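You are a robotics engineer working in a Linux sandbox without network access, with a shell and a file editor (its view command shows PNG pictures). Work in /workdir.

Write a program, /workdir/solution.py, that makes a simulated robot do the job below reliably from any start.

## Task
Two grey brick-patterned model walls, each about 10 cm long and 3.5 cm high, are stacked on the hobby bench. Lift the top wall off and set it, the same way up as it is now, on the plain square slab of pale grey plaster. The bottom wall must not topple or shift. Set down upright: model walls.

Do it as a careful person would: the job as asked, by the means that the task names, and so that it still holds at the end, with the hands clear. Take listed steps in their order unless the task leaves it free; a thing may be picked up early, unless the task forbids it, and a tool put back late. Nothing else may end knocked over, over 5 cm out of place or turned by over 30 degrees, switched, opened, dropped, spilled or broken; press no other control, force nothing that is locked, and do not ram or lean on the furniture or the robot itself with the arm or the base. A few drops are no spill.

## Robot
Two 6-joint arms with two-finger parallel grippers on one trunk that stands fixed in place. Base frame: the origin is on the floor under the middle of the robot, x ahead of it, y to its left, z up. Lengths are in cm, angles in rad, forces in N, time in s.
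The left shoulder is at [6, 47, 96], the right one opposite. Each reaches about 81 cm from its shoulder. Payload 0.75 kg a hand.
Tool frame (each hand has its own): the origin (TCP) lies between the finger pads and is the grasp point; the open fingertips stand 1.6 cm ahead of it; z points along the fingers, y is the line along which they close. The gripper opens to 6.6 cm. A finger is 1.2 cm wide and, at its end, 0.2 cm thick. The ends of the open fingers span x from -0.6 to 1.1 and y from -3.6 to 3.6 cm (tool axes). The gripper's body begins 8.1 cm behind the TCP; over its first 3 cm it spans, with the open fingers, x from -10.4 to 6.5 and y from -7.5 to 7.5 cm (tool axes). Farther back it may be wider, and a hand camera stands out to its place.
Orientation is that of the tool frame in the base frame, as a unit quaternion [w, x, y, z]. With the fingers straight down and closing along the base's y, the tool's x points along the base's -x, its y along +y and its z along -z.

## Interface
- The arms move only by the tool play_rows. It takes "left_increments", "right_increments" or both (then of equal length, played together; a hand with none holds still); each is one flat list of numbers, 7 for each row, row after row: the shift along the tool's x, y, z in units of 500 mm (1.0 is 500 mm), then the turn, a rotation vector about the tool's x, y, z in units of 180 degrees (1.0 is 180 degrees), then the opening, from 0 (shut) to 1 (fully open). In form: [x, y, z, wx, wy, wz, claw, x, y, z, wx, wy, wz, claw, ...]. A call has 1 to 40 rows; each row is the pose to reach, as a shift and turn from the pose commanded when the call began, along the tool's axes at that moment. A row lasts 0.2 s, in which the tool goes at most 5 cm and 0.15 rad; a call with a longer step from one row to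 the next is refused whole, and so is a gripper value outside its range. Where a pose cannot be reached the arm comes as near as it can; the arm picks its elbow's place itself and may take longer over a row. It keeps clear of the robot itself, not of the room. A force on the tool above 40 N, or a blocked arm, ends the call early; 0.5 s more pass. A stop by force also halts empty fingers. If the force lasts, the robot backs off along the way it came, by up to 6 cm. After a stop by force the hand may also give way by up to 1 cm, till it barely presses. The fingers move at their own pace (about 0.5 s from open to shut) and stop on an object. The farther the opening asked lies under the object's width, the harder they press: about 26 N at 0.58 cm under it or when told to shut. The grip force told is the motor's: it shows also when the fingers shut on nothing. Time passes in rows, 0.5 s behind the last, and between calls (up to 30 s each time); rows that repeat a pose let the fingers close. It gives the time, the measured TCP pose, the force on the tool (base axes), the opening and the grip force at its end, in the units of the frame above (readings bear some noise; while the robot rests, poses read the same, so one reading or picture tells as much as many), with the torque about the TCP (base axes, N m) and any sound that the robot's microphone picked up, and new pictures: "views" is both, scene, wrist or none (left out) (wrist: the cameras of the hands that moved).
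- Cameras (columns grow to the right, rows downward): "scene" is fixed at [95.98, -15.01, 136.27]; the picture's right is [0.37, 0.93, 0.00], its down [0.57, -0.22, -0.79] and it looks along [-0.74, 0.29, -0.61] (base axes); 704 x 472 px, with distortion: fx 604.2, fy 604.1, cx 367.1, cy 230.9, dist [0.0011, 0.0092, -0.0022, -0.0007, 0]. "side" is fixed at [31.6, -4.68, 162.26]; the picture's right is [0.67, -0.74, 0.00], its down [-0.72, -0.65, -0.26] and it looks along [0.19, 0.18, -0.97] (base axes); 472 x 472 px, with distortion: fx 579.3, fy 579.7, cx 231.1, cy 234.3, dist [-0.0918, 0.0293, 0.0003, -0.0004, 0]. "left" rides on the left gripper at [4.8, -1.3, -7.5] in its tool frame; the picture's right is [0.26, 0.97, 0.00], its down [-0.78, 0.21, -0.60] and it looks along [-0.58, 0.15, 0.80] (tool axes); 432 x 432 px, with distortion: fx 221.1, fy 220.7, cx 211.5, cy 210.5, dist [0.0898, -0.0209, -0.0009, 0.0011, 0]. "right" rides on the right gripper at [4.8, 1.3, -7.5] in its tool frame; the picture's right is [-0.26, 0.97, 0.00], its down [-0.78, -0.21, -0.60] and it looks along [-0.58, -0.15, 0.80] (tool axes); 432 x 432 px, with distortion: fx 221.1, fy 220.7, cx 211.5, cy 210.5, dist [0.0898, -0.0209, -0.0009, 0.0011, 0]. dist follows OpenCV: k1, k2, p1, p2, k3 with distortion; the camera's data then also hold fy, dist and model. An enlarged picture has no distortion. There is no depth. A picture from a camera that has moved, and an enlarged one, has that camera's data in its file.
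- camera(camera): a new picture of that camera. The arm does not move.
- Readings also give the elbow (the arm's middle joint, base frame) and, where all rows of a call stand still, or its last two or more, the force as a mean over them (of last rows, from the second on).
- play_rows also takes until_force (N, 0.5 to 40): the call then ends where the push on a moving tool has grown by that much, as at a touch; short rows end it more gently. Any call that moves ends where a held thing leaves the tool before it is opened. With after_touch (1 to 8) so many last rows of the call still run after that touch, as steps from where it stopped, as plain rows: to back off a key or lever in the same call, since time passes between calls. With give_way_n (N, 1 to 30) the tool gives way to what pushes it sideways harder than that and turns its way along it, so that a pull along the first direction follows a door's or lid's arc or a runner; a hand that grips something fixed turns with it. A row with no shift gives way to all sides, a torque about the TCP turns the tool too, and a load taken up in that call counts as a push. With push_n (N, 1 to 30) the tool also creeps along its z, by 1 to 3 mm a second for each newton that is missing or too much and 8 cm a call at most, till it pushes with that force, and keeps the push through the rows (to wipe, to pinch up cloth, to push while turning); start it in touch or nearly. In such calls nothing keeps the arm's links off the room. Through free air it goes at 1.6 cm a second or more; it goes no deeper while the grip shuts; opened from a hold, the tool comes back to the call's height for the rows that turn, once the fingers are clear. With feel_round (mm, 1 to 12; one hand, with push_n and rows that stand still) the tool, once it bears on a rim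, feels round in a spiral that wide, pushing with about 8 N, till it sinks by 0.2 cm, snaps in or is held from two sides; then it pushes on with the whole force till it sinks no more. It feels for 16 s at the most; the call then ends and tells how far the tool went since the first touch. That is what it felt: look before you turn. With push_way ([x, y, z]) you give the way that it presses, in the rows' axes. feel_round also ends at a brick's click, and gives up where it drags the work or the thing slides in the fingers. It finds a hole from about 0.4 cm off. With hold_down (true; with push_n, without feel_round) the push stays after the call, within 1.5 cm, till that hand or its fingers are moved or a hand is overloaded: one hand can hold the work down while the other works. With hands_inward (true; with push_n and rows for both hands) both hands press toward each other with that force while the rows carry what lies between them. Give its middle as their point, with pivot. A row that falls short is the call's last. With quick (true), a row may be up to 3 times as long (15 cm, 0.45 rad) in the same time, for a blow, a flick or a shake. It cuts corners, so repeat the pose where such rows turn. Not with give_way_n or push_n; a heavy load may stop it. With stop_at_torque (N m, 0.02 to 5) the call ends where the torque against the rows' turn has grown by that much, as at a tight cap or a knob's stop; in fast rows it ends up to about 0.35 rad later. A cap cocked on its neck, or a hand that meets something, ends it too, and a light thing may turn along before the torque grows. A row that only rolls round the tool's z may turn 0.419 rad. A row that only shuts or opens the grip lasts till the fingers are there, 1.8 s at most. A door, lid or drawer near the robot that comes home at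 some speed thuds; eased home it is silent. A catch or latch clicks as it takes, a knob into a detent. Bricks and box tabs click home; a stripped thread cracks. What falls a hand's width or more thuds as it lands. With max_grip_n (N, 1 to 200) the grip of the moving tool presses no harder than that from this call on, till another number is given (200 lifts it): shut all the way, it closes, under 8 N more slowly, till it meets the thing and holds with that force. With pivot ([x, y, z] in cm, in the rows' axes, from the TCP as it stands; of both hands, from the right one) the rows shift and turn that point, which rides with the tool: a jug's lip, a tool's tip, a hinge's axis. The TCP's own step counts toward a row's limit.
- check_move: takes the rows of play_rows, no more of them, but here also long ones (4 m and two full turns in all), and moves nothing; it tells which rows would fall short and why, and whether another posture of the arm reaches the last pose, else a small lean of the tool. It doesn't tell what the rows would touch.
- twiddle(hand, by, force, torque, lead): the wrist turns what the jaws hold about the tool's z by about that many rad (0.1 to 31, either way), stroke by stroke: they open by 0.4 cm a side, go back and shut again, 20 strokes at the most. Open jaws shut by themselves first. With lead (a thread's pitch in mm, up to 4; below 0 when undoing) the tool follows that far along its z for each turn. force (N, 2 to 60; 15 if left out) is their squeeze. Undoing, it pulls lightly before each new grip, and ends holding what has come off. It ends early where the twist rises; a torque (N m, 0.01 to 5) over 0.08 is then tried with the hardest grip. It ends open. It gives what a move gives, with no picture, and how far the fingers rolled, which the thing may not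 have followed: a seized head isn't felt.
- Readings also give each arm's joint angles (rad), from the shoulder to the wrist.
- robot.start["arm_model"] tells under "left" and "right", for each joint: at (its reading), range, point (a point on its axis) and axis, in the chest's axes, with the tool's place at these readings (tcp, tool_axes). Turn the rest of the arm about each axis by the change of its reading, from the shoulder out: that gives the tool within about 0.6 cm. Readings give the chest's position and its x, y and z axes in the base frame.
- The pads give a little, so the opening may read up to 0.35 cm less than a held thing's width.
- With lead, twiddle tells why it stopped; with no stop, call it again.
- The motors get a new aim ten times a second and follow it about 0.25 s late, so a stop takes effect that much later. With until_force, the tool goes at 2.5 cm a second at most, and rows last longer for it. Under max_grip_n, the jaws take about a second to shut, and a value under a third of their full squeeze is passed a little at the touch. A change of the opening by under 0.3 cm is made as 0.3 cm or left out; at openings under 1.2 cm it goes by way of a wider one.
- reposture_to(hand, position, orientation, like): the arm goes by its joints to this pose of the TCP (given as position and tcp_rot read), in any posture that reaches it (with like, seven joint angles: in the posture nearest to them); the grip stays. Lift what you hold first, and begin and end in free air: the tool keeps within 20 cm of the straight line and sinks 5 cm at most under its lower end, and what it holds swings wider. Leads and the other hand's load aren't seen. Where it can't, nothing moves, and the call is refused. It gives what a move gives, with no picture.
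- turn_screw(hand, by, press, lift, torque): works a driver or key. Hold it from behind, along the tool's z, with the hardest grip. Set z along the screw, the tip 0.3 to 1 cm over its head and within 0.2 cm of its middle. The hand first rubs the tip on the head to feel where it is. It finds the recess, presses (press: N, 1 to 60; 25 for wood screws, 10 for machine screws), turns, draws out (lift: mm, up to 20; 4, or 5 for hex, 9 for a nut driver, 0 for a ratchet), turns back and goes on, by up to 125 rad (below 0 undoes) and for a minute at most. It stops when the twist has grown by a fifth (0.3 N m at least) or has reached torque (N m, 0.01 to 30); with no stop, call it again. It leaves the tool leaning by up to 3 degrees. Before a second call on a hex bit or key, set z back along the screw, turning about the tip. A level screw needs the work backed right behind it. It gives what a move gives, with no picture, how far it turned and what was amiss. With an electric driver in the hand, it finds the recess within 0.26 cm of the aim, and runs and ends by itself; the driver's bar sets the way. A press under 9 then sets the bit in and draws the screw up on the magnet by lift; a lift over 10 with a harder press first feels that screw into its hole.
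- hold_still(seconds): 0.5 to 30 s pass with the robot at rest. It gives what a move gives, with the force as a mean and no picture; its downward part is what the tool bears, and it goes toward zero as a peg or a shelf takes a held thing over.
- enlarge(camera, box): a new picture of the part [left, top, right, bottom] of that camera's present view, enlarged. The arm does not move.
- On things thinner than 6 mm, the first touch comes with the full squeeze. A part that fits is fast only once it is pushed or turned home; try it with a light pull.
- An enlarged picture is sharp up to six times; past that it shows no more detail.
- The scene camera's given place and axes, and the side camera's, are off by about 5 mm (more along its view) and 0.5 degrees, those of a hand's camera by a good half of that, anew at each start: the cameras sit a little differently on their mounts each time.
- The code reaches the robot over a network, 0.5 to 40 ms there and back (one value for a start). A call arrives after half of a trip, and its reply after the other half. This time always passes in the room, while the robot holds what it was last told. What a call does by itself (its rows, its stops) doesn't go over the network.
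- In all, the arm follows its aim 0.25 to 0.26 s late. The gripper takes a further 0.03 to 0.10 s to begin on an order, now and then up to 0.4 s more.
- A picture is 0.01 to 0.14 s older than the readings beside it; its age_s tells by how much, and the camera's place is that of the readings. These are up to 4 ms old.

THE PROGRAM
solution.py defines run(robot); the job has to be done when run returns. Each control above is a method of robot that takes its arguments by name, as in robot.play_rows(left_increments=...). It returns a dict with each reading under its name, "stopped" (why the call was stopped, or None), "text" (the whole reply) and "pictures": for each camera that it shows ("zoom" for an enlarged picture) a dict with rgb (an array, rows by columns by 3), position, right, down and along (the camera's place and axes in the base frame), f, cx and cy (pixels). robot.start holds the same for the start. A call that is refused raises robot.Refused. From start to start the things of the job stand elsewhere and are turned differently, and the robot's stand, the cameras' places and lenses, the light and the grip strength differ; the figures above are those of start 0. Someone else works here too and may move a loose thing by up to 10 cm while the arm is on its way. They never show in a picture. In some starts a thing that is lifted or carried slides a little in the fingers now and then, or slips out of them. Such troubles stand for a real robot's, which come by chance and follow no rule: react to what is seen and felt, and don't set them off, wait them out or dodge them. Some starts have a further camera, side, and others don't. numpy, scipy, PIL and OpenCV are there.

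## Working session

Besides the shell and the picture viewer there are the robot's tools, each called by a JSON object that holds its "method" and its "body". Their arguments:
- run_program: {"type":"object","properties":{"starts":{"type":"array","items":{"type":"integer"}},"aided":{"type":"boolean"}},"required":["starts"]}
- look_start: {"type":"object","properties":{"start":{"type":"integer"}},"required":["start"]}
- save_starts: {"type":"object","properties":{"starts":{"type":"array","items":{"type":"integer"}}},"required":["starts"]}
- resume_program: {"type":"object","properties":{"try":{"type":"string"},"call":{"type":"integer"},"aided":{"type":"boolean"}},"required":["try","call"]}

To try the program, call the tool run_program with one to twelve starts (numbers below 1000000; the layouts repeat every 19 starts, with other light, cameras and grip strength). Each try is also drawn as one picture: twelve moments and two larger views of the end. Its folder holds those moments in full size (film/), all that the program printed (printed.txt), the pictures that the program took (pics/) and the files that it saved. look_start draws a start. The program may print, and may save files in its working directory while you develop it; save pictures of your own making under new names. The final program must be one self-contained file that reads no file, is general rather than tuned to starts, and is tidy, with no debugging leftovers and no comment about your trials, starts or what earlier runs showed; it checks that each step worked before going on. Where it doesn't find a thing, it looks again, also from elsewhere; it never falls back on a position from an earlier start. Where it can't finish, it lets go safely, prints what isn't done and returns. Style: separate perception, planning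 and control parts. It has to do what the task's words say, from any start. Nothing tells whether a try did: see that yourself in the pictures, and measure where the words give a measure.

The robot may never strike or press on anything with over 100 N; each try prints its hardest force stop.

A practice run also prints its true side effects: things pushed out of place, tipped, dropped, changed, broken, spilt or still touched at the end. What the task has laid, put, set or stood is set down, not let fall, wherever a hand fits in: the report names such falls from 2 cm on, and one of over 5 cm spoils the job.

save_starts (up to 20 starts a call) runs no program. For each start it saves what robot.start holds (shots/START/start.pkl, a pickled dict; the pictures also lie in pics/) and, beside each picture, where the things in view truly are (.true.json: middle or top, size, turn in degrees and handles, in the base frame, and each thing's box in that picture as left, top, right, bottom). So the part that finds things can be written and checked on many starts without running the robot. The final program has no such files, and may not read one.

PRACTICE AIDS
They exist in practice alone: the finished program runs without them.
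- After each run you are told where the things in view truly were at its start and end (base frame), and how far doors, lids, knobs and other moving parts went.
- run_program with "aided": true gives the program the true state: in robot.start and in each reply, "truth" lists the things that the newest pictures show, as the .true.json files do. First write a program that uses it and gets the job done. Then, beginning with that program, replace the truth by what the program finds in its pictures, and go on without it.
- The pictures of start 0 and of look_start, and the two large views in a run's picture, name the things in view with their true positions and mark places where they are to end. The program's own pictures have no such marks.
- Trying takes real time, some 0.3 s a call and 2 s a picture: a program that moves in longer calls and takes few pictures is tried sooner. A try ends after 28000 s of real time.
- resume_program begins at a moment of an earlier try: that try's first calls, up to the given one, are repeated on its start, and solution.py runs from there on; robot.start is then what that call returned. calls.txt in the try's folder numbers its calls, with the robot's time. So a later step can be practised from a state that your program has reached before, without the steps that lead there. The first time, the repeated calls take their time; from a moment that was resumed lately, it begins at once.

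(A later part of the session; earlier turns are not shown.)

```bash
cd /workdir; wc -l src/*.py; cat src/a_geometry.py src/b_view.py
```

```text
  287 src/a_geometry.py
  139 src/b_view.py
  372 src/c_find.py
  195 src/d_world.py
  270 src/e_plan.py
  212 src/f_arm.py
  228 src/g_job.py
 1703 total
"""Lift the top model wall off the stack and stand it on the plaster slab.

The fixed cameras find the things, a hand camera measures them against the
fingers, and the wall is carried level, close over the bench.  Where no one
arm reaches both places, one arm stands the wall on a clear spot of the bench
and the other takes it from there.  Lengths are in cm, angles in rad.
"""
from contextlib import suppress
from dataclasses import dataclass, field, replace
from functools import cached_property
from itertools import product

import cv2
import numpy as np
from scipy.spatial.transform import Rotation

BENCH_Z, BENCH_THICKNESS = 80.0, 4.5
WALL_SIZE = np.array([10.0, 2.2, 3.6])
SLAB_SIZE = np.array([9.0, 9.0, 1.8])
BRICK_LENGTH, BRICK_HEIGHT = 2.0, 1.2
FULL_OPENING, PAD_AHEAD = 6.6, 1.2
WORK_MIDDLE, WORK_EXTENT = np.array([60.0, 0.0, BENCH_Z]), (14.0, 40.0)
FARTHEST_X, MOVE_RANGE = 76.0, 13.0
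AHEAD, LEFT, UP = np.eye(3)
FLAT = AHEAD + LEFT


class Setback(Exception):
    """A step did not work; the job goes on from a fresh look."""


class Unfinished(Exception):
    """The job can't be finished."""


# ================================================================== geometry

def first(items):
    return items[0]


def turn(vector):
    """Rotation matrix (or a stack of them) of a rotation vector."""
    return Rotation.from_rotvec(vector).as_matrix()


def turn_of(matrix):
    return Rotation.from_matrix(matrix).as_rotvec()


def about(axis, angle):
    """Rotation matrix about a unit axis; an array of angles gives an array of matrices."""
    skew = np.cross(np.eye(3), axis)
    angle = np.asarray(angle, float)[..., None, None]
    return np.eye(3) + np.sin(angle) * skew + (1 - np.cos(angle)) * (skew @ skew)


def unit(vectors):
    return vectors / np.maximum(np.linalg.norm(vectors, axis=-1, keepdims=True), 1e-9)


def wrap(angle, period=2 * np.pi):
    return (angle + period / 2) % period - period / 2


@dataclass(frozen=True, eq=False)
class Pose:
    """A frame, or an array of frames: its origin, and its axes as the columns of a matrix."""
    origin: np.ndarray
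    axes: np.ndarray

    @staticmethod
    def level(origin, heading):
        return Pose(np.array(origin, float), about(UP, heading))

    def __matmul__(self, other):
        return Pose(self.origin + (self.axes @ other.origin[..., None])[..., 0], self.axes @ other.axes)

    def __getitem__(self, index):
        return Pose(self.origin[index], self.axes[index])

    def inverse(self):
        return Pose(-self.origin @ self.axes, self.axes.T)

    def place(self, points):
        if self.origin.ndim == 1:
            return points @ self.axes.T + self.origin
        return points @ np.swapaxes(self.axes, -1, -2) + self.origin[..., None, :]

    def local(self, points):
        return (points - self.origin) @ self.axes

    def shifted(self, shift):
        return Pose(self.origin + shift, self.axes)

    def toward(self, other, share):
        return Pose(self.origin + share * (other.origin - self.origin),
                    turn(share * turn_of(other.axes @ self.axes.T)) @ self.axes)

    def apart(self, other):
        """Distance and angle to another pose."""
        return (np.linalg.norm(other.origin - self.origin),
                np.linalg.norm(turn_of(other.axes @ self.axes.T)))

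    @property
    def heading(self):
        return np.arctan2(self.axes[..., 1, 0], self.axes[..., 0, 0])


STILL = Pose(np.zeros(3), np.eye(3))
HALF_TURN = Pose.level(np.zeros(3), np.pi)
UPRIGHT, ON_SIDE, ON_END = np.eye(3), about(AHEAD, np.pi / 2), about(LEFT, np.pi / 2)


@dataclass(frozen=True, eq=False)
class Block:
    """A box with rounded edges: a wall, the stack of both, or the slab."""
    pose: Pose
    size: np.ndarray
    rounding: float
    bricks: bool

    @staticmethod
    def wall(x=0.0, y=0.0, heading=0.0, foot=BENCH_Z, storeys=1):
        size = WALL_SIZE * [1, 1, storeys]
        return Block(Pose.level([x, y, foot + size[2] / 2], heading), size, 0.15, True)

    @staticmethod
    def slab(x=0.0, y=0.0, heading=0.0):
        return Block(Pose.level([x, y, BENCH_Z + SLAB_SIZE[2] / 2], heading), SLAB_SIZE, 0.3, False)

    def moved(self, motion):
        return replace(self, pose=motion @ self.pose)

    def at(self, pose):
        return replace(self, pose=pose)

    def resting(self, axes, foot=BENCH_Z):
        """The block over the origin, with these axes and its lowest corner at this height."""
        return self.at(Pose((foot + np.abs(axes[2]) @ self.size / 2) * UP, axes))

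    def levelled(self):
        """The block, turned the shortest way onto one of its faces."""
        rises = self.pose.axes[2]
        upward = self.pose.axes @ (np.sign(rises) * (np.abs(rises) == np.abs(rises).max()))
        lean = np.arccos(min(upward[2], 1.0))
        return self.at(Pose(self.pose.origin, turn(lean * unit(np.cross(upward, UP))) @ self.pose.axes))

    @property
    def level(self):
        return np.abs(self.pose.axes[2]).max() > 0.99999

    @property
    def top(self):
        return self.corners()[:, 2].max()

    def lattice(self, count, share=1.0):
        """Points spread evenly through this share of the block, `count` along each edge."""
        shares = np.array(list(product(np.linspace(-share / 2, share / 2, count), repeat=3)))
        return self.pose.place(shares * self.size)

    def corners(self):
        return self.lattice(2)

    def distance(self, points):
        """How far points lie outside the block."""
        beyond = np.abs(self.pose.local(points)) - self.size / 2
        return np.linalg.norm(np.maximum(beyond, 0.0), axis=-1)

    def in_line(self, eye, points, margin=0.0):
        """Whether the lines of sight from the eye through the points meet the block."""
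        start = self.pose.local(eye)
        rays = self.pose.local(points) - start
        rays = np.where(np.abs(rays) < 1e-9, 1e-9, rays)
        half = self.size / 2 + margin
        a, b = (-half - start) / rays, (half - start) / rays
        enter, leave = np.minimum(a, b).max(-1), np.maximum(a, b).min(-1)
        return (enter < leave) & (leave > 0)

    def outline(self, eye, spacing):
        """Points on the edges with their tangents and outward normals, and the angle of view that
        each stands for (0 off the silhouette).  The eye may be an array of shape (n, 1, 3)."""
        core = self.size / 2 - self.rounding
        points, pieces, one, other = [], [], [], []
        for k, s1, s2 in product(range(3), (-1, 1), (-1, 1)):
            along, n1, n2 = np.roll(np.eye(3), -k, axis=0) * [[1], [s1], [s2]]
            count = max(3, int(round(self.size[k] / spacing)))
            for share in (np.arange(count) + 0.5) / count * 2 - 1:
                points.append((along * share + n1 + n2) * core)
                pieces.append(along * self.size / count), one.append(n1), other.append(n2)
        points, pieces, one, other = map(np.array, (points, pieces, one, other))
        sight = self.pose.local(eye) - points
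        a, b = (sight * one).sum(-1, keepdims=True), (sight * other).sum(-1, keepdims=True)
        normals = unit(np.abs(b) * one + np.abs(a) * other)
        back = self.pose.axes.T
        return (self.pose.place(points + self.rounding * normals), unit(pieces) @ back,
                normals @ back, (a * b < 0)[..., 0] * angle_of_view(pieces, sight))

    def joints(self, eye, spacing):
        """Points on the mortar joints that face the eye, with their tangents, the angle of view
        that each stands for and the step to the next joint."""
        half = self.size / 2
        face = half - self.rounding / 3
        x, y, z = np.eye(3)
        lines = [(x * at + z * side * face[2], y, z * side, x * BRICK_LENGTH)
                 for at, side in product(np.arange(BRICK_LENGTH - half[0], half[0] - 0.1, BRICK_LENGTH), (-1, 1))]
        for at, side in product(np.arange(BRICK_HEIGHT - half[2], half[2] - 0.1, BRICK_HEIGHT), (-1, 1)):
            lines.append((z * at + x * side * face[0], y, x * side, z * BRICK_HEIGHT))
            lines.append((z * at + y * side * face[1], x, y * side, z * BRICK_HEIGHT))
        rows, eye = [], self.pose.local(eye)
        for middle, along, outward, pitch in lines if self.bricks else []:
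            if unit(eye - middle) @ outward > 0.15:
                span = half @ along - 0.35
                count = min(10, int(2 * span / spacing) + 2)
                rows += [(middle + at * along, along * 2 * (half @ along) / count, pitch)
                         for at in np.linspace(-span, span, count)]
        points, pieces, pitches = np.reshape(rows, (-1, 3, 3)).transpose(1, 0, 2)
        back = self.pose.axes.T
        return self.pose.place(points), unit(pieces) @ back, angle_of_view(pieces, eye - points), pitches @ back


def headroom(points, obstacles, margin):
    """How high the points are above the bench, or above the level obstacles that they are within `margin` of."""
    ground = np.full(len(points), BENCH_Z)
    for block in obstacles:
        over = (np.abs(block.pose.local(points)) < block.size / 2 + margin)[:, :2].all(1)
        ground[over] = np.maximum(ground[over], block.top)
    return (points[:, 2] - ground).min()


def angle_of_view(pieces, sights):
    return np.linalg.norm(np.cross(pieces, sights), axis=-1) / (sights * sights).sum(-1)


class Chain:
    """Kinematics of one arm, with the lengths taken from the robot's model of it.
    The six joints are: yaw, shoulder, elbow, forearm roll, wrist pitch, hand roll."""
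    MOVING = [0, 1, 3, 4, 5, 6]

    def __init__(self, start, side):
        model = start["arm_model"][side]
        shoulder, elbow, wrist = np.array(model["point"])[[1, 3, 5]]
        self.shoulder = shoulder + start["chest position"]
        self.upper, self.fore, self.hand = np.linalg.norm(
            [elbow - shoulder, wrist - elbow, model["tcp"] - wrist], axis=1)
        self.reach = self.upper + self.fore + self.hand
        self.sign = np.sign(model["axis"][0][2])
        upper = (elbow - shoulder) @ about(UP, self.sign * model["at"][0])
        self.crook = np.arctan2(upper[0], upper[2]) - model["at"][1]
        self.limits = np.array(model["range"])[self.MOVING]

    def wrist(self, tool):
        return tool.origin - self.hand * tool.axes[..., 2]

    def slack(self, tool):
        """How much farther the arm could stretch with the tool in this pose."""
        return self.upper + self.fore - np.linalg.norm(self.wrist(tool) - self.shoulder, axis=-1)

    def drawn_in(self, tool, slack):
        """The pose, moved toward the shoulder if need be so that this much slack is left."""
        outward = unit((self.wrist(tool) - self.shoulder) * FLAT)
        while self.slack(tool) < slack and (self.wrist(tool) - self.shoulder) @ outward > 1:
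            tool = tool.shifted(-0.02 * outward)
        return tool

    def joints(self, tool):
        x, y, z = np.moveaxis(self.wrist(tool) - self.shoulder, -1, 0)
        span = np.minimum(np.sqrt(x * x + y * y + z * z), self.upper + self.fore - 1e-6)
        heading, slope = np.arctan2(y, x), np.arctan2(np.hypot(x, y), z)
        excess = (self.upper ** 2 - self.fore ** 2) / span
        upper = slope - np.arccos((span + excess) / (2 * self.upper)) - self.crook
        fore = slope + np.arccos((span - excess) / (2 * self.fore))
        hand = about(LEFT, -fore) @ about(UP, -heading) @ tool.axes
        return np.stack([self.sign * heading, upper, fore - upper,
                         self.sign * np.arctan2(hand[..., 1, 2], hand[..., 0, 2]),
                         np.arccos(np.clip(hand[..., 2, 2], -1, 1)),
                         self.sign * np.arctan2(hand[..., 2, 1], -hand[..., 2, 0])], -1)

    def elbow(self, joints):
        axes = about(UP, self.sign * joints[0]) @ about(LEFT, joints[1] + self.crook)
        return self.shoulder + self.upper * axes[:, 2]

    def tool(self, joints):
        yaw, shoulder, elbow, roll, pitch, spin = joints
        fore = about(UP, self.sign * yaw) @ about(LEFT, shoulder + elbow)
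        axes = fore @ about(UP, self.sign * roll) @ about(LEFT, pitch) @ about(UP, self.sign * spin)
        return Pose(self.elbow(joints) + self.fore * fore[:, 2] + self.hand * axes[:, 2], axes)


# ================================================================ perception

class View:
    """A picture with its camera, and the colour measures that the fits use."""

    def __init__(self, picture, camera=None):
        axes = np.column_stack([picture["right"], picture["down"], picture["along"]])
        self.camera = camera or Pose(np.array(picture["position"], float), axes)
        self.focal = np.array([picture["f"], picture.get("fy", picture["f"])], float)
        self.centre = np.array([picture["cx"], picture["cy"]], float)
        self.dist = np.array(picture.get("dist", np.zeros(5)), float)
        self.rgb = cv2.GaussianBlur(np.asarray(picture["rgb"], np.float32), (0, 0), 0.6)
        self.bright = self.rgb.mean(2)
        self.chroma = self.rgb[..., 0] - self.rgb[..., 2]
        self.open = np.ones(self.bright.shape, np.uint8)

    @property
    def eye(self):
        return self.camera.origin

    def project(self, points):
        """Pixels of points; far outside the picture for what the lens can't see."""
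        local = self.camera.local(points)
        x, y = np.moveaxis(local[..., :2] / np.maximum(local[..., 2:], 0.05), -1, 0)
        k1, k2, p1, p2, k3 = self.dist
        r2 = x * x + y * y
        bent = np.minimum(r2, 2.0)
        radial = 1 + bent * (k1 + bent * (k2 + bent * k3))
        flat = np.stack([x * radial + 2 * p1 * x * y + p2 * (r2 + 2 * x * x),
                         y * radial + 2 * p2 * x * y + p1 * (r2 + 2 * y * y)], -1)
        return np.clip(flat * self.focal + self.centre, -5000, 5000)

    def pixel_size(self, points):
        return np.maximum(self.camera.local(points)[..., 2:], 0.5) / self.focal[0]

    @staticmethod
    def read(image, pixels):
        """Values of an image at pixels, 0 outside it."""
        count = int(np.prod(pixels.shape[:-1]))
        grid = np.zeros((count // 1024 + 1, 1024, 2), np.float32)
        grid.reshape(-1, 2)[:count] = pixels.reshape(-1, 2)
        values = cv2.remap(image, grid, None, cv2.INTER_LINEAR)
        return values.reshape(-1, *image.shape[2:])[:count].reshape(pixels.shape[:-1] + image.shape[2:])

    def sees(self, pixels):
        inside = ((pixels > 1) & (pixels < np.array(self.open.shape[::-1]) - 2)).all(-1)
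        return inside & (self.read(self.open, pixels) > 0)

    def hide(self, points, margin=3):
        """Leave out the part of the picture that the hull of these points covers."""
        hull = cv2.convexHull(np.round(self.project(points)).astype(np.int32))
        cv2.fillConvexPoly(self.open, hull, 0)
        cv2.polylines(self.open, [hull], True, 0, 2 * margin)

    def wood(self):
        """Brightness and chroma of the bare bench in this picture."""
        pixels = self.project(np.mgrid[52:74:0.7, -50:50:0.7, BENCH_Z:BENCH_Z + 1].reshape(3, -1).T)
        pixels = pixels[self.sees(pixels)]
        bright, chroma = self.read(self.bright, pixels), self.read(self.chroma, pixels)
        timber = (chroma > 0.35 * bright) & (bright > 60)
        if timber.sum() < 20:
            return 160.0, 100.0
        return np.median(bright[timber]), np.median(chroma[timber])

    def greyness(self):
        """1 where a pixel has the colour of plaster, 0 on wood and on what is black."""
        bright, chroma = self.wood()
        shade = self.bright / bright
        limit = np.interp(shade, [0.2, 0.5, 1.2, 1.45], [0.2, 0.44, 0.48, 0.25])
        pale = np.clip((limit - self.chroma / chroma) / 0.16 + 0.5, 0, 1)
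        return (pale * np.clip((shade - 0.15) / 0.1, 0, 1)).astype(np.float32)

    def grooves(self):
        """1 on thin dark lines, such as mortar joints, and 0 elsewhere."""
        around = cv2.morphologyEx(self.bright, cv2.MORPH_CLOSE, np.ones((11, 11), np.uint8))
        return np.clip(((around - self.bright) / (around + 15) - 0.04) / 0.1, 0, 1)

    def find_edges(self, points, tangents, normals, reach, kind):
        """Look along each normal, up to `reach` pixels, for an edge of the given kind.
        Returns its offset in pixels and how clear it is (0 to 1)."""
        size = self.pixel_size(points)
        steps = np.arange(-np.ceil(reach) - 2, np.ceil(reach) + 2.1, 0.5)
        across = points[:, None] + (normals * size)[:, None] * steps[:, None]
        pixels = self.project(across[:, None] + (tangents * size)[:, None, None] * np.array([-1.2, 0, 1.2])[:, None, None])
        colour = self.read(self.rgb, pixels).mean(1)
        seen = self.sees(pixels).all(1)
        bright, chroma = colour.mean(-1), colour[..., 0] - colour[..., 2]
        level = (bright * seen).sum(1, keepdims=True) / np.maximum(seen.sum(1, keepdims=True), 1) + 15
        rise = (bright[:, 5:-1] - bright[:, 1:-5]) / level
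        if kind == "joint":
            answer = 2 * (np.minimum(bright[:, 6:], bright[:, :-6]) - bright[:, 3:-3]) / level
        elif kind == "finger":
            answer = rise
        else:
            answer = np.hypot(np.maximum(chroma[:, 5:-1] - chroma[:, 1:-5], 0) / level * 1.5, 0.4 * rise)
        steps, valid = steps[3:-3], seen[:, 6:] & seen[:, :-6]
        near = np.exp(-0.5 * (steps / reach) ** 2) * (np.abs(steps) <= reach)
        best = np.clip(np.argmax(answer * near * valid, 1), 1, len(steps) - 2)
        rows = np.arange(len(points))
        before, peak, after = (answer[rows, best + k] for k in (-1, 0, 1))
        shift = np.clip(0.5 * (after - before) / np.maximum(2 * peak - before - after, 1e-6), -1, 1)
        usable = valid[rows, best - 1] & valid[rows, best + 1] & valid[:, len(steps) // 2]
        return steps[best] + 0.5 * shift, np.clip((peak - 0.02) / 0.2, 0, 1) * usable


def small_motion(vector, pivot):
    """The motion that shifts by a vector's first three numbers and turns about a pivot by its last three."""
    axes = turn(vector[..., 3:])
    return Pose(pivot + vector[..., :3] - axes @ pivot, axes)


def align(view, marks, pivot, spread, start=None, reaches=(6, 4, 3, 2.5, 2, 2)):
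    """Find the small motion that lays a model's edges on those in the picture.

    marks(motion, reach) gives the model's points, their normals, the offset and clarity
    of the edge found at each, and the length in pixels that each stands for.  Spread is
    the covariance of the motion.  Returns its vector and the share of the edges found.
    """
    vector = np.zeros(6) if start is None else np.array(start, float)
    stiffness = np.linalg.inv(spread)
    agreed = 0.0
    for reach in reaches:
        points, normals, offsets, clarity, lengths = marks(small_motion(vector, pivot), reach)
        if len(points) < 8:
            return vector, 0.0
        rows = np.hstack([normals, np.cross(points - pivot - vector[:3], normals)]) / view.pixel_size(points)
        step = np.zeros(6)
        for scale in (0.6 * reach, 0.4 * reach, max(0.25 * reach, 0.7), max(0.2 * reach, 0.7)):
            misses = offsets - rows @ step
            trust = 0.3 * clarity * np.minimum(lengths / 4, 2) / (1 + (misses / scale) ** 2)
            step = np.linalg.solve(rows.T @ (rows * trust[:, None]) + stiffness,
                                   rows.T @ (trust * offsets) - stiffness @ vector)
        vector = vector + step
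        agreed = np.average((np.abs(offsets - rows @ step) < 0.75 * reach) & (clarity > 0.1), weights=lengths)
    return vector, agreed
```

```bash
cd /workdir; cat src/c_find.py
```

```text
# The edge of a finger as the hand camera sees it: tool x, distance outward from the pad, tool z.
FINGER_EDGE = np.array([[1.29, 1.48, -0.97], [0.76, 0.10, 1.82], [-0.25, 0.06, 1.72], [-1.55, 0.42, -1.97]])


def finger_edges(opening):
    return [(FINGER_EDGE + [0, opening / 2, 0]) * [1, side, 1] for side in (-1, 1)]


def calibrate_mount(picture, mount, opening):
    """Correct a hand camera's pose in the tool frame by where it sees the fingers.
    Returns the pose and the share of the fingers' edges that was found."""
    view = View(picture, mount)
    points, tangents, outward = [], [], []
    for edge in finger_edges(opening):
        for a, b, count in zip(edge, edge[1:], (12, 4, 12)):
            for share in np.arange(1, count + 1) / (count + 1):
                points.append(a + share * (b - a)), tangents.append(unit(b - a))
                outward.append(points[-1] - edge.mean(0))
    points, tangents = np.array(points), np.array(tangents)

    def marks(motion, reach):
        at, along = motion.place(points), tangents @ motion.axes.T
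        normals = unit(np.cross(along, at - view.eye))
        normals *= np.sign((normals * outward).sum(1, keepdims=True))
        return (at, normals, *view.find_edges(at, along, normals, reach, "finger"), np.full(len(at), 4.0))

    spread = np.diag([0.3] * 3 + [0.005] * 3) ** 2
    vector, agreed = align(view, marks, view.eye, spread, reaches=(18, 14, 10, 6, 3, 2, 2))
    return small_motion(vector, view.eye).inverse() @ mount, agreed


def hide_fingers(view, tool, opening):
    for edge in finger_edges(opening):
        roots = edge[[0, 3]] + 0.8 * (edge[[0, 3]] - edge[[1, 2]])
        view.hide(tool.place(np.vstack([edge, roots])))


def outline_contrast(view, grey, block, others, motions, margin, bright=None):
    """For each motion of the block, how much greyer it is just inside its outline than outside.
    Given the picture's brightness, a step in that counts too."""
    eyes = np.einsum("nji,nj->ni", motions.axes, view.eye - motions.origin)[:, None]
    points, _, normals, rim = block.outline(eyes, 1.4 if bright is None else 0.9)
    step = normals * margin * np.linalg.norm(points - eyes, axis=-1, keepdims=True) / view.focal[0]
    inner, outer = (view.project(motions.place(points + side * step)) for side in (-1, 1))
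    valid = view.sees(inner) & view.sees(outer)
    within = view.read(grey, inner)
    contrast = within - view.read(grey, outer)
    for other in others:
        contrast = np.where(other.in_line(eyes, points + step), 0.5 * within, contrast)
    if bright is not None:
        a, b = view.read(bright, inner), view.read(bright, outer)
        contrast = contrast + 0.4 * within * np.minimum(np.abs(a - b) / (a + b + 30) / 0.12, 1)
    return (np.where(valid, contrast, 0.3) * rim).sum(1) / np.maximum(rim.sum(1), 1e-6)


def joint_contrast(view, grey, grooves, block, motions):
    """For each motion of the block, how clearly the picture shows grooves between plain grey bricks."""
    points, _, angles, pitches = block.joints(view.eye, 0.6)
    if not len(points):
        return 0.0
    on, before, after = (view.project(motions.place(points + share * pitches)) for share in (0.0, -0.5, 0.5))
    bricks = np.minimum(view.read(grey, before), view.read(grey, after))
    contrast = view.read(grooves, on) - np.maximum(view.read(grooves, before), view.read(grooves, after))
    return np.average(bricks * (0.2 + contrast), axis=1, weights=angles)


def block_marks(view, block, others):
    """The function that `align` needs for a block: its silhouette and its joints."""
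    spacing = float(np.clip(6 * view.pixel_size(block.pose.origin)[0], 0.25, 1.0))

    def marks(motion, reach):
        moved = block.moved(motion)
        points, tangents, normals, angles = moved.outline(view.eye, spacing)
        used = (angles > 0) & view.sees(view.project(points))
        points, tangents, normals, angles = points[used], tangents[used], normals[used], angles[used]
        offsets, clarity = view.find_edges(points, tangents, normals, reach, "rim")
        for other in others:
            outside = points + 3 * normals * view.pixel_size(points)
            angles = np.where(other.moved(motion).in_line(view.eye, outside, 0.2), 0.4 * angles, angles)
        found = [(points, normals, offsets, clarity, angles * view.focal[0])]
        points, tangents, angles, pitches = moved.joints(view.eye, spacing)
        normals = unit(np.cross(tangents, points - view.eye))
        gaps = np.abs((normals * pitches).sum(1)) / view.pixel_size(points)[:, 0]
        used = (gaps > max(2.5 * reach, 6)) & view.sees(view.project(points))
        points, tangents, normals = points[used], tangents[used], normals[used]
        offsets, clarity = view.find_edges(points, tangents, normals, reach, "joint")
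        found.append((points, normals, offsets, clarity, angles[used] * view.focal[0]))
        return tuple(np.concatenate(part) for part in zip(*found))

    return marks


def doubt(shift, angle, heading, lever):
    """Covariance of a block's motion: a shift, a turn about a point `lever` short of
    its middle, and a turn of its own about the vertical."""
    effect = np.eye(6)
    effect[:3, 3:] = np.cross(np.eye(3), lever).T
    spread = effect @ np.diag([shift] * 3 + [angle] * 3) ** 2 @ effect.T
    spread[5, 5] += heading ** 2
    return spread


def measure(view, block, others, spread):
    """The pose of a block that lies within `spread` of where it is expected.
    Returns the motion that brings it there and the share of its edges that was found."""
    pivot, stiffness = block.pose.origin, np.linalg.inv(spread)
    images = view.greyness(), view.bright, view.grooves()

    def merit(vectors, margin):
        motions = small_motion(vectors, pivot)
        grey, bright, grooves = (cv2.GaussianBlur(image, (0, 0), 0.6 * margin) for image in images)
        return (outline_contrast(view, grey, block, others, motions, margin, bright)
                + joint_contrast(view, grey, np.minimum(grooves * margin / 2, 1), block, motions)
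                - 0.006 * ((vectors @ stiffness) * vectors).sum(1))

    random = np.random.default_rng(0)
    mean, scatter = np.zeros(6), 1.5 * spread
    for margin in (9, 7, 5, 4, 3, 2.5, 2):
        vectors = random.multivariate_normal(mean, scatter, 800)
        best = vectors[np.argsort(-merit(vectors, margin))[:30]]
        mean, scatter = best.mean(0), 1.5 * np.cov(best.T) + 0.002 * spread
    marks = block_marks(view, block, others)
    vectors, agreed = map(np.array, zip(*(align(view, marks, pivot, spread, start) for start in (mean, best[0], None))))
    choice = np.argmax(agreed + merit(vectors, 2.5))
    return small_motion(vectors[choice], pivot), agreed[choice]


def slide_doubt(wall, tool):
    """Covariance of a held wall's motion: it may slide between the pads and pivot on them."""
    axes, lever = wall.pose.axes, wall.pose.origin - tool.place(PAD_AHEAD * UP)
    pinched = np.abs(tool.axes[:, 1] @ axes) > 0.7
    doubts = [*np.where(pinched, 0.06, [0.5, 0.7, 0.7]), *np.where(pinched, 0.12, 0.015)]
    effect = np.block([[axes, np.cross(axes.T, lever).T], [np.zeros((3, 3)), axes]])
    return effect @ np.diag(doubts) ** 2 @ effect.T


def proposals(view, block, middle, extent, others=()):
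    """Up to four places, within `extent` (x, y) of a point, where the picture looks most like the block.
    Where it may be seen against other blocks, its outline has to show by brightness too."""
    grey = view.greyness()
    model = block.at(Pose(block.pose.origin * UP, block.pose.axes))
    spots = np.mgrid[-extent[0]:extent[0]:0.7, -extent[1]:extent[1]:0.7, 0:1].reshape(3, -1).T + middle * FLAT
    spots = spots[(spots[:, 0] < FARTHEST_X) & (view.read(grey, view.project(spots + model.pose.origin)) > 0.5)]
    if not len(spots):
        return []
    period = np.pi / 2 if block.size[0] == block.size[1] else np.pi
    turns = np.arange(-period / 2, period / 2 - 0.01, np.pi / 16)
    soft, margin = cv2.GaussianBlur(grey, (0, 0), 1.5), 0.55 / view.pixel_size(spots.mean(0) + model.pose.origin)[0]
    motions = [Pose.level(spots, np.full(len(spots), angle)) for angle in turns]
    scores = np.array([outline_contrast(view, soft, model, others, motion, margin, view.bright if others else None)
                       for motion in motions])
    found = []
    while len(found) < 4 and scores.max() > 0.3:
        angle, spot = np.unravel_index(np.argmax(scores), scores.shape)
        found.append(model.moved(Pose.level(spots[spot], turns[angle])))
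        scores[:, np.linalg.norm(spots - spots[spot], axis=1) < 4.0] = 0
    return found


def search(view, block, middle=WORK_MIDDLE, extent=WORK_EXTENT):
    """The best likeness of a level block in a picture taken from afar, as (score, block)."""
    grey, best = view.greyness(), (0.0, None)
    for guess in proposals(view, block, middle, extent):
        found, agreed = settle_on_bench(view, guess)
        best = max(best, (likeness(view, grey, found, agreed), found), key=first)
    return best


def evidence(view, block, others, agreed):
    """0 to about 1: how well a near picture bears out a fitted block."""
    grey, pixels = view.greyness(), view.project(block.lattice(5, 0.8))
    seen = view.sees(pixels)
    if seen.mean() < 0.2:
        return 0.0
    rim = outline_contrast(view, grey, block, others, STILL[None], 2.5, view.bright)[0]
    return (2 * agreed + rim + view.read(grey, pixels[seen]).mean()) / 4


@dataclass(frozen=True)
class Fit:
    """Where a hand camera sees a block, from which guess, and how sure that is."""
    guess: Block
    seen: Pose
    own_turn: float
    score: float


def fit(view, guess, others, tool, shift, angle, heading):
    """Measure a block, allowing for a shift and a turn of the hand and for a turn of the block."""
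    motion, agreed = measure(view, guess, others, doubt(shift, angle, heading, guess.pose.origin - tool.origin))
    seen = guess.moved(motion)
    own_turn = turn_of(motion.axes)[2] * heading ** 2 / (heading ** 2 + angle ** 2)
    return Fit(guess, seen.pose, own_turn, evidence(view, seen, others, agreed))


def locate(view, block, others, tool):
    """The best fit of a block: where it is expected, unless it is clearly somewhere else nearby."""
    best = fit(view, block, others, tool, 1.2, 0.05, 0.03)
    least = best.score + 0.05
    for guess in proposals(view, block, block.pose.origin, (MOVE_RANGE, MOVE_RANGE)) if best.score < 0.95 else []:
        if all(other.distance(guess.pose.origin) > 0.5 for other in others):
            rival = fit(view, guess, others, tool, 1.0, 0.04, 0.15)
            if rival.score > least:
                best, least = rival, rival.score
    return best


def register(view, blocks):
    """Correct a camera's pose by the known blocks that its picture shows."""
    for block in blocks:
        others = [other for other in blocks if other is not block]
        motion, agreed = measure(view, block, others, doubt(0.8, 0.04, 0.03, block.pose.origin - view.eye))
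        if evidence(view, block.moved(motion), others, agreed) > 0.65:
            view.camera = motion.inverse() @ view.camera


def resting_guesses(view, near, others):
    """Rough poses of a wall near a point, with their spreads: flat on the bench or on a block, or propped up."""
    flat, propped = np.diag([1.0, 1.0, 1e-3, 1e-4, 1e-4, 0.12]) ** 2, np.diag([1.0, 1.0, 0.6, 0.1, 0.1, 0.12]) ** 2
    around = near, (MOVE_RANGE, MOVE_RANGE)
    cases = [(axes, BENCH_Z, around, flat) for axes in (UPRIGHT, ON_SIDE, ON_END)]
    for axes, side in product((UPRIGHT, ON_SIDE), (0, 1)):
        cases.append((axes, others[side].top, (others[side].pose.origin, (5.0, 5.0)), flat))
        cases.append((about(LEFT, 0.6 * side - 0.3) @ axes, BENCH_Z, around, propped))
    cases += [(about(AHEAD, roll), BENCH_Z, around, propped) for roll in (-0.8, 0.8)]
    return [(guess, spread) for axes, foot, region, spread in cases
            for guess in proposals(view, Block.wall().resting(axes, foot), *region, others)]


def can_rest(wall, others):
    """Whether a wall lies flat on something, or leans on a block, without being inside one."""
    points, foot = wall.lattice(7), wall.corners()[:, 2].min()
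    if wall.level:
        borne = headroom((wall.pose.origin * FLAT + foot * UP)[None], others, 0.6) < 0.5
    else:
        borne = foot < BENCH_Z + 0.8 and min(block.distance(points).min() for block in others) < 0.8
    return borne and headroom(points, others, -0.6) > -0.8


def find_fallen(view, near, base, slab):
    """The best fit, as (score, block), of the top wall near a point, however it may have come to rest."""
    grey, grooves, others = view.greyness(), view.grooves(), [base, slab]
    best = (0.0, None)
    for guess, spread in resting_guesses(view, near, others):
        motion, agreed = measure(view, guess, others, spread)
        wall = guess.moved(motion)
        body = wall.lattice(5, 0.9)
        apart = base.in_line(view.eye, body, 0.2).mean() < 0.85
        if apart and view.sees(view.project(body)).mean() > 0.6 and can_rest(wall, others):
            joints = np.mean(joint_contrast(view, grey, grooves, wall, STILL[None]))
            score = evidence(view, wall, others, agreed) + 0.15 * joints - 0.05 * (not wall.level)
            best = max(best, (score, wall), key=first)
    return best


def relief(view, wall):
    """One long face of the wall is flat; on the other, every second brick stands out, which shows on the upper
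    face and along its edge.  Returns near 1 if that is the face toward the wall's y, near -1 if not, 0 if unclear."""
    half, rises = wall.size / 2, wall.pose.axes[2]
    up = np.argmax(np.abs(rises))
    if up == 0:
        return 0.0
    points = np.zeros((5, 20, 48, 3))
    points[..., 0] = BRICK_LENGTH * (np.arange(-2, 3)[:, None] + np.linspace(-0.475, 0.475, 20))[..., None]
    points[..., 3 - up] = np.linspace(-1, 1, 48) * (half[3 - up] + 0.3)
    points[..., up] = np.sign(rises[up]) * (half[up] - 0.05)
    pixels = view.project(wall.pose.place(points))
    if not view.sees(pixels).all():
        return 0.0
    bricks = view.read(view.rgb, pixels)
    steps = np.diff(bricks, axis=0) * np.reshape([1, -1, 1, -1], (4, 1, 1, 1)) / bricks.mean()
    by_turns = np.maximum(np.maximum(steps.min(0), -steps.max(0)), 0.0)
    one_edge, inner, inner_too, other_edge = np.sqrt((by_turns ** 2).mean((0, 2))).reshape(4, 12).mean(1)
    if up == 2:
        return np.tanh((other_edge - one_edge) / 0.015)
    return np.sign(rises[1]) * np.tanh(np.log((inner + inner_too + 1e-4) / 0.018))


def with_top_side(wall, before, likeness_of_faces):
    """The wall looks much the same either way up.  Its ends are taken not to have changed places since its former
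    pose.  Its top is then told by the relief, on the same side of its frame as before (1) or the other (-1),
    or, where that is unclear (0), it is where the shortest turn has brought it."""
    flips = np.array([[1, 1, 1], [1, -1, -1], [-1, 1, -1], [-1, -1, 1]])
    merits = flips @ ((before.axes * wall.pose.axes).sum(0) * [3.0, 0.5, 0.5] + 2.0 * likeness_of_faces * LEFT)
    return wall.at(Pose(wall.pose.origin, wall.pose.axes * flips[np.argmax(merits)]))


def settle_on_bench(view, block, others=()):
    """Refine the place and heading of a block in a fixed camera's picture."""
    spread = np.diag([1.0, 1.0, 1e-3, 1e-4, 1e-4, 0.2]) ** 2
    vector, agreed = align(view, block_marks(view, block, others), block.pose.origin, spread)
    return block.moved(small_motion(vector, block.pose.origin)), agreed


def likeness(view, grey, block, agreed):
    """0 to 1: how well the picture shows a grey thing with this block's outline.
    The slab must also be pale and plain."""
    pixels = view.project(block.lattice(5, 0.8))
    seen = view.sees(pixels)
    if seen.mean() < 0.4:
        return 0.0
    rim = outline_contrast(view, grey, block, [], STILL[None], 2.0)[0]
    score = view.read(grey, pixels[seen]).mean() * (rim + agreed) / 2
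    if block.bricks:
        return score
    top = block.pose.place(np.mgrid[-3.5:3.6:0.5, -3.5:3.6:0.5, 0:1].reshape(3, -1).T + UP * block.size[2] / 2)
    pixels = view.project(top)
    level = view.read(view.bright, pixels[view.sees(pixels)])
    if len(level) < 30:
        return 0.0
    pale = np.clip((np.median(level) / view.wood()[0] - 0.65) / 0.25, 0, 1)
    plain = np.clip((0.16 - np.mean(np.abs(level / np.median(level) - 1))) / 0.08, 0, 1)
    return pale * plain * (score + 0.5) / 1.5


class ClearBench:
    """A map of how far each place on the bench is from its front edge and from other things."""
    CELL = 0.5
    CORNER = np.array([36.0, -60.0])
    SHAPE = (100, 240)

    def __init__(self, views, blocks):
        """The blocks are the known things on the bench.  What any one view shows bare is no clutter."""
        cells = np.indices(self.SHAPE).transpose(1, 2, 0) * self.CELL + self.CORNER
        points = np.dstack([cells, np.full(self.SHAPE, BENCH_Z)])
        shown, bare = np.zeros(self.SHAPE, bool), np.zeros(self.SHAPE, bool)
        edges = [(0.2, 0.0, min(block.corners()[:, 0].min() for block in blocks) - 1.0)]
        for view in views:
            seen = view.sees(view.project(points))
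            for block in blocks:
                seen &= ~block.in_line(view.eye, points, 1.2)
            timber, benchlike = self.classify(view, points[seen])
            shown |= seen
            bare[seen] |= timber
            step, slope, edge = self.front_edge(cells[seen], benchlike)
            edges.append((step, slope, edge + BENCH_THICKNESS * max(edge - view.eye[0], 0) / (view.eye[2] - BENCH_Z)))
        _, slope, edge = max(edges)
        clutter = cv2.morphologyEx((shown & ~bare).astype(np.uint8), cv2.MORPH_OPEN, np.ones((2, 2), np.uint8))
        inside = cells[..., 0] > edge + slope * cells[..., 1]
        self.room = cv2.distanceTransform(inside & (1 - clutter), cv2.DIST_L2, 5) * self.CELL

    @staticmethod
    def classify(view, points):
        """For each point, whether it looks like wood, and how much more like the bench than the redder floor."""
        pixels = view.project(points)
        red, green, blue = view.read(view.rgb, pixels).T
        bright, chroma = view.wood()
        hue = (red - green) / np.maximum(red - blue, 1)
        coloured = (view.read(view.greyness(), pixels) < 0.5) & (red > 0.3 * bright)
        middle = coloured & (np.abs(points[:, 0] - 64) < 8) & (red - blue > 0.7 * chroma)
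        redder = hue - (np.median(hue[middle]) if middle.any() else 0.4)
        glare = (red + green + blue) / 3 > min(1.1 * bright, 225)
        return glare | coloured & (np.abs(redder) < 0.35), np.where(coloured, np.clip(1 - redder / 0.2, 0, 1), glare)

    @staticmethod
    def front_edge(cells, benchlike):
        """The straight line across which the picture changes most from floor to bench: the change, slope and x."""
        x, y = cells.T
        lines = []
        for slope in np.linspace(-0.12, 0.12, 25):
            bands = np.digitize(x - slope * y, np.arange(40.0, 64.0, 0.25))
            counts, sums = (np.convolve(np.bincount(bands, values, 97)[1:96], np.ones(6), "valid")
                            for values in (None, benchlike))
            means = sums / np.maximum(counts, 1)
            steps = (means[6:] - means[:-6]) * (np.minimum(counts[6:], counts[:-6]) > 120)
            lines.append((steps.max() - abs(slope), slope, 41.5 + 0.25 * np.argmax(steps)))
        return max(lines)

    def at(self, points):
        return View.read(self.room, ((points[..., :2] - self.CORNER) / self.CELL)[..., ::-1])
```

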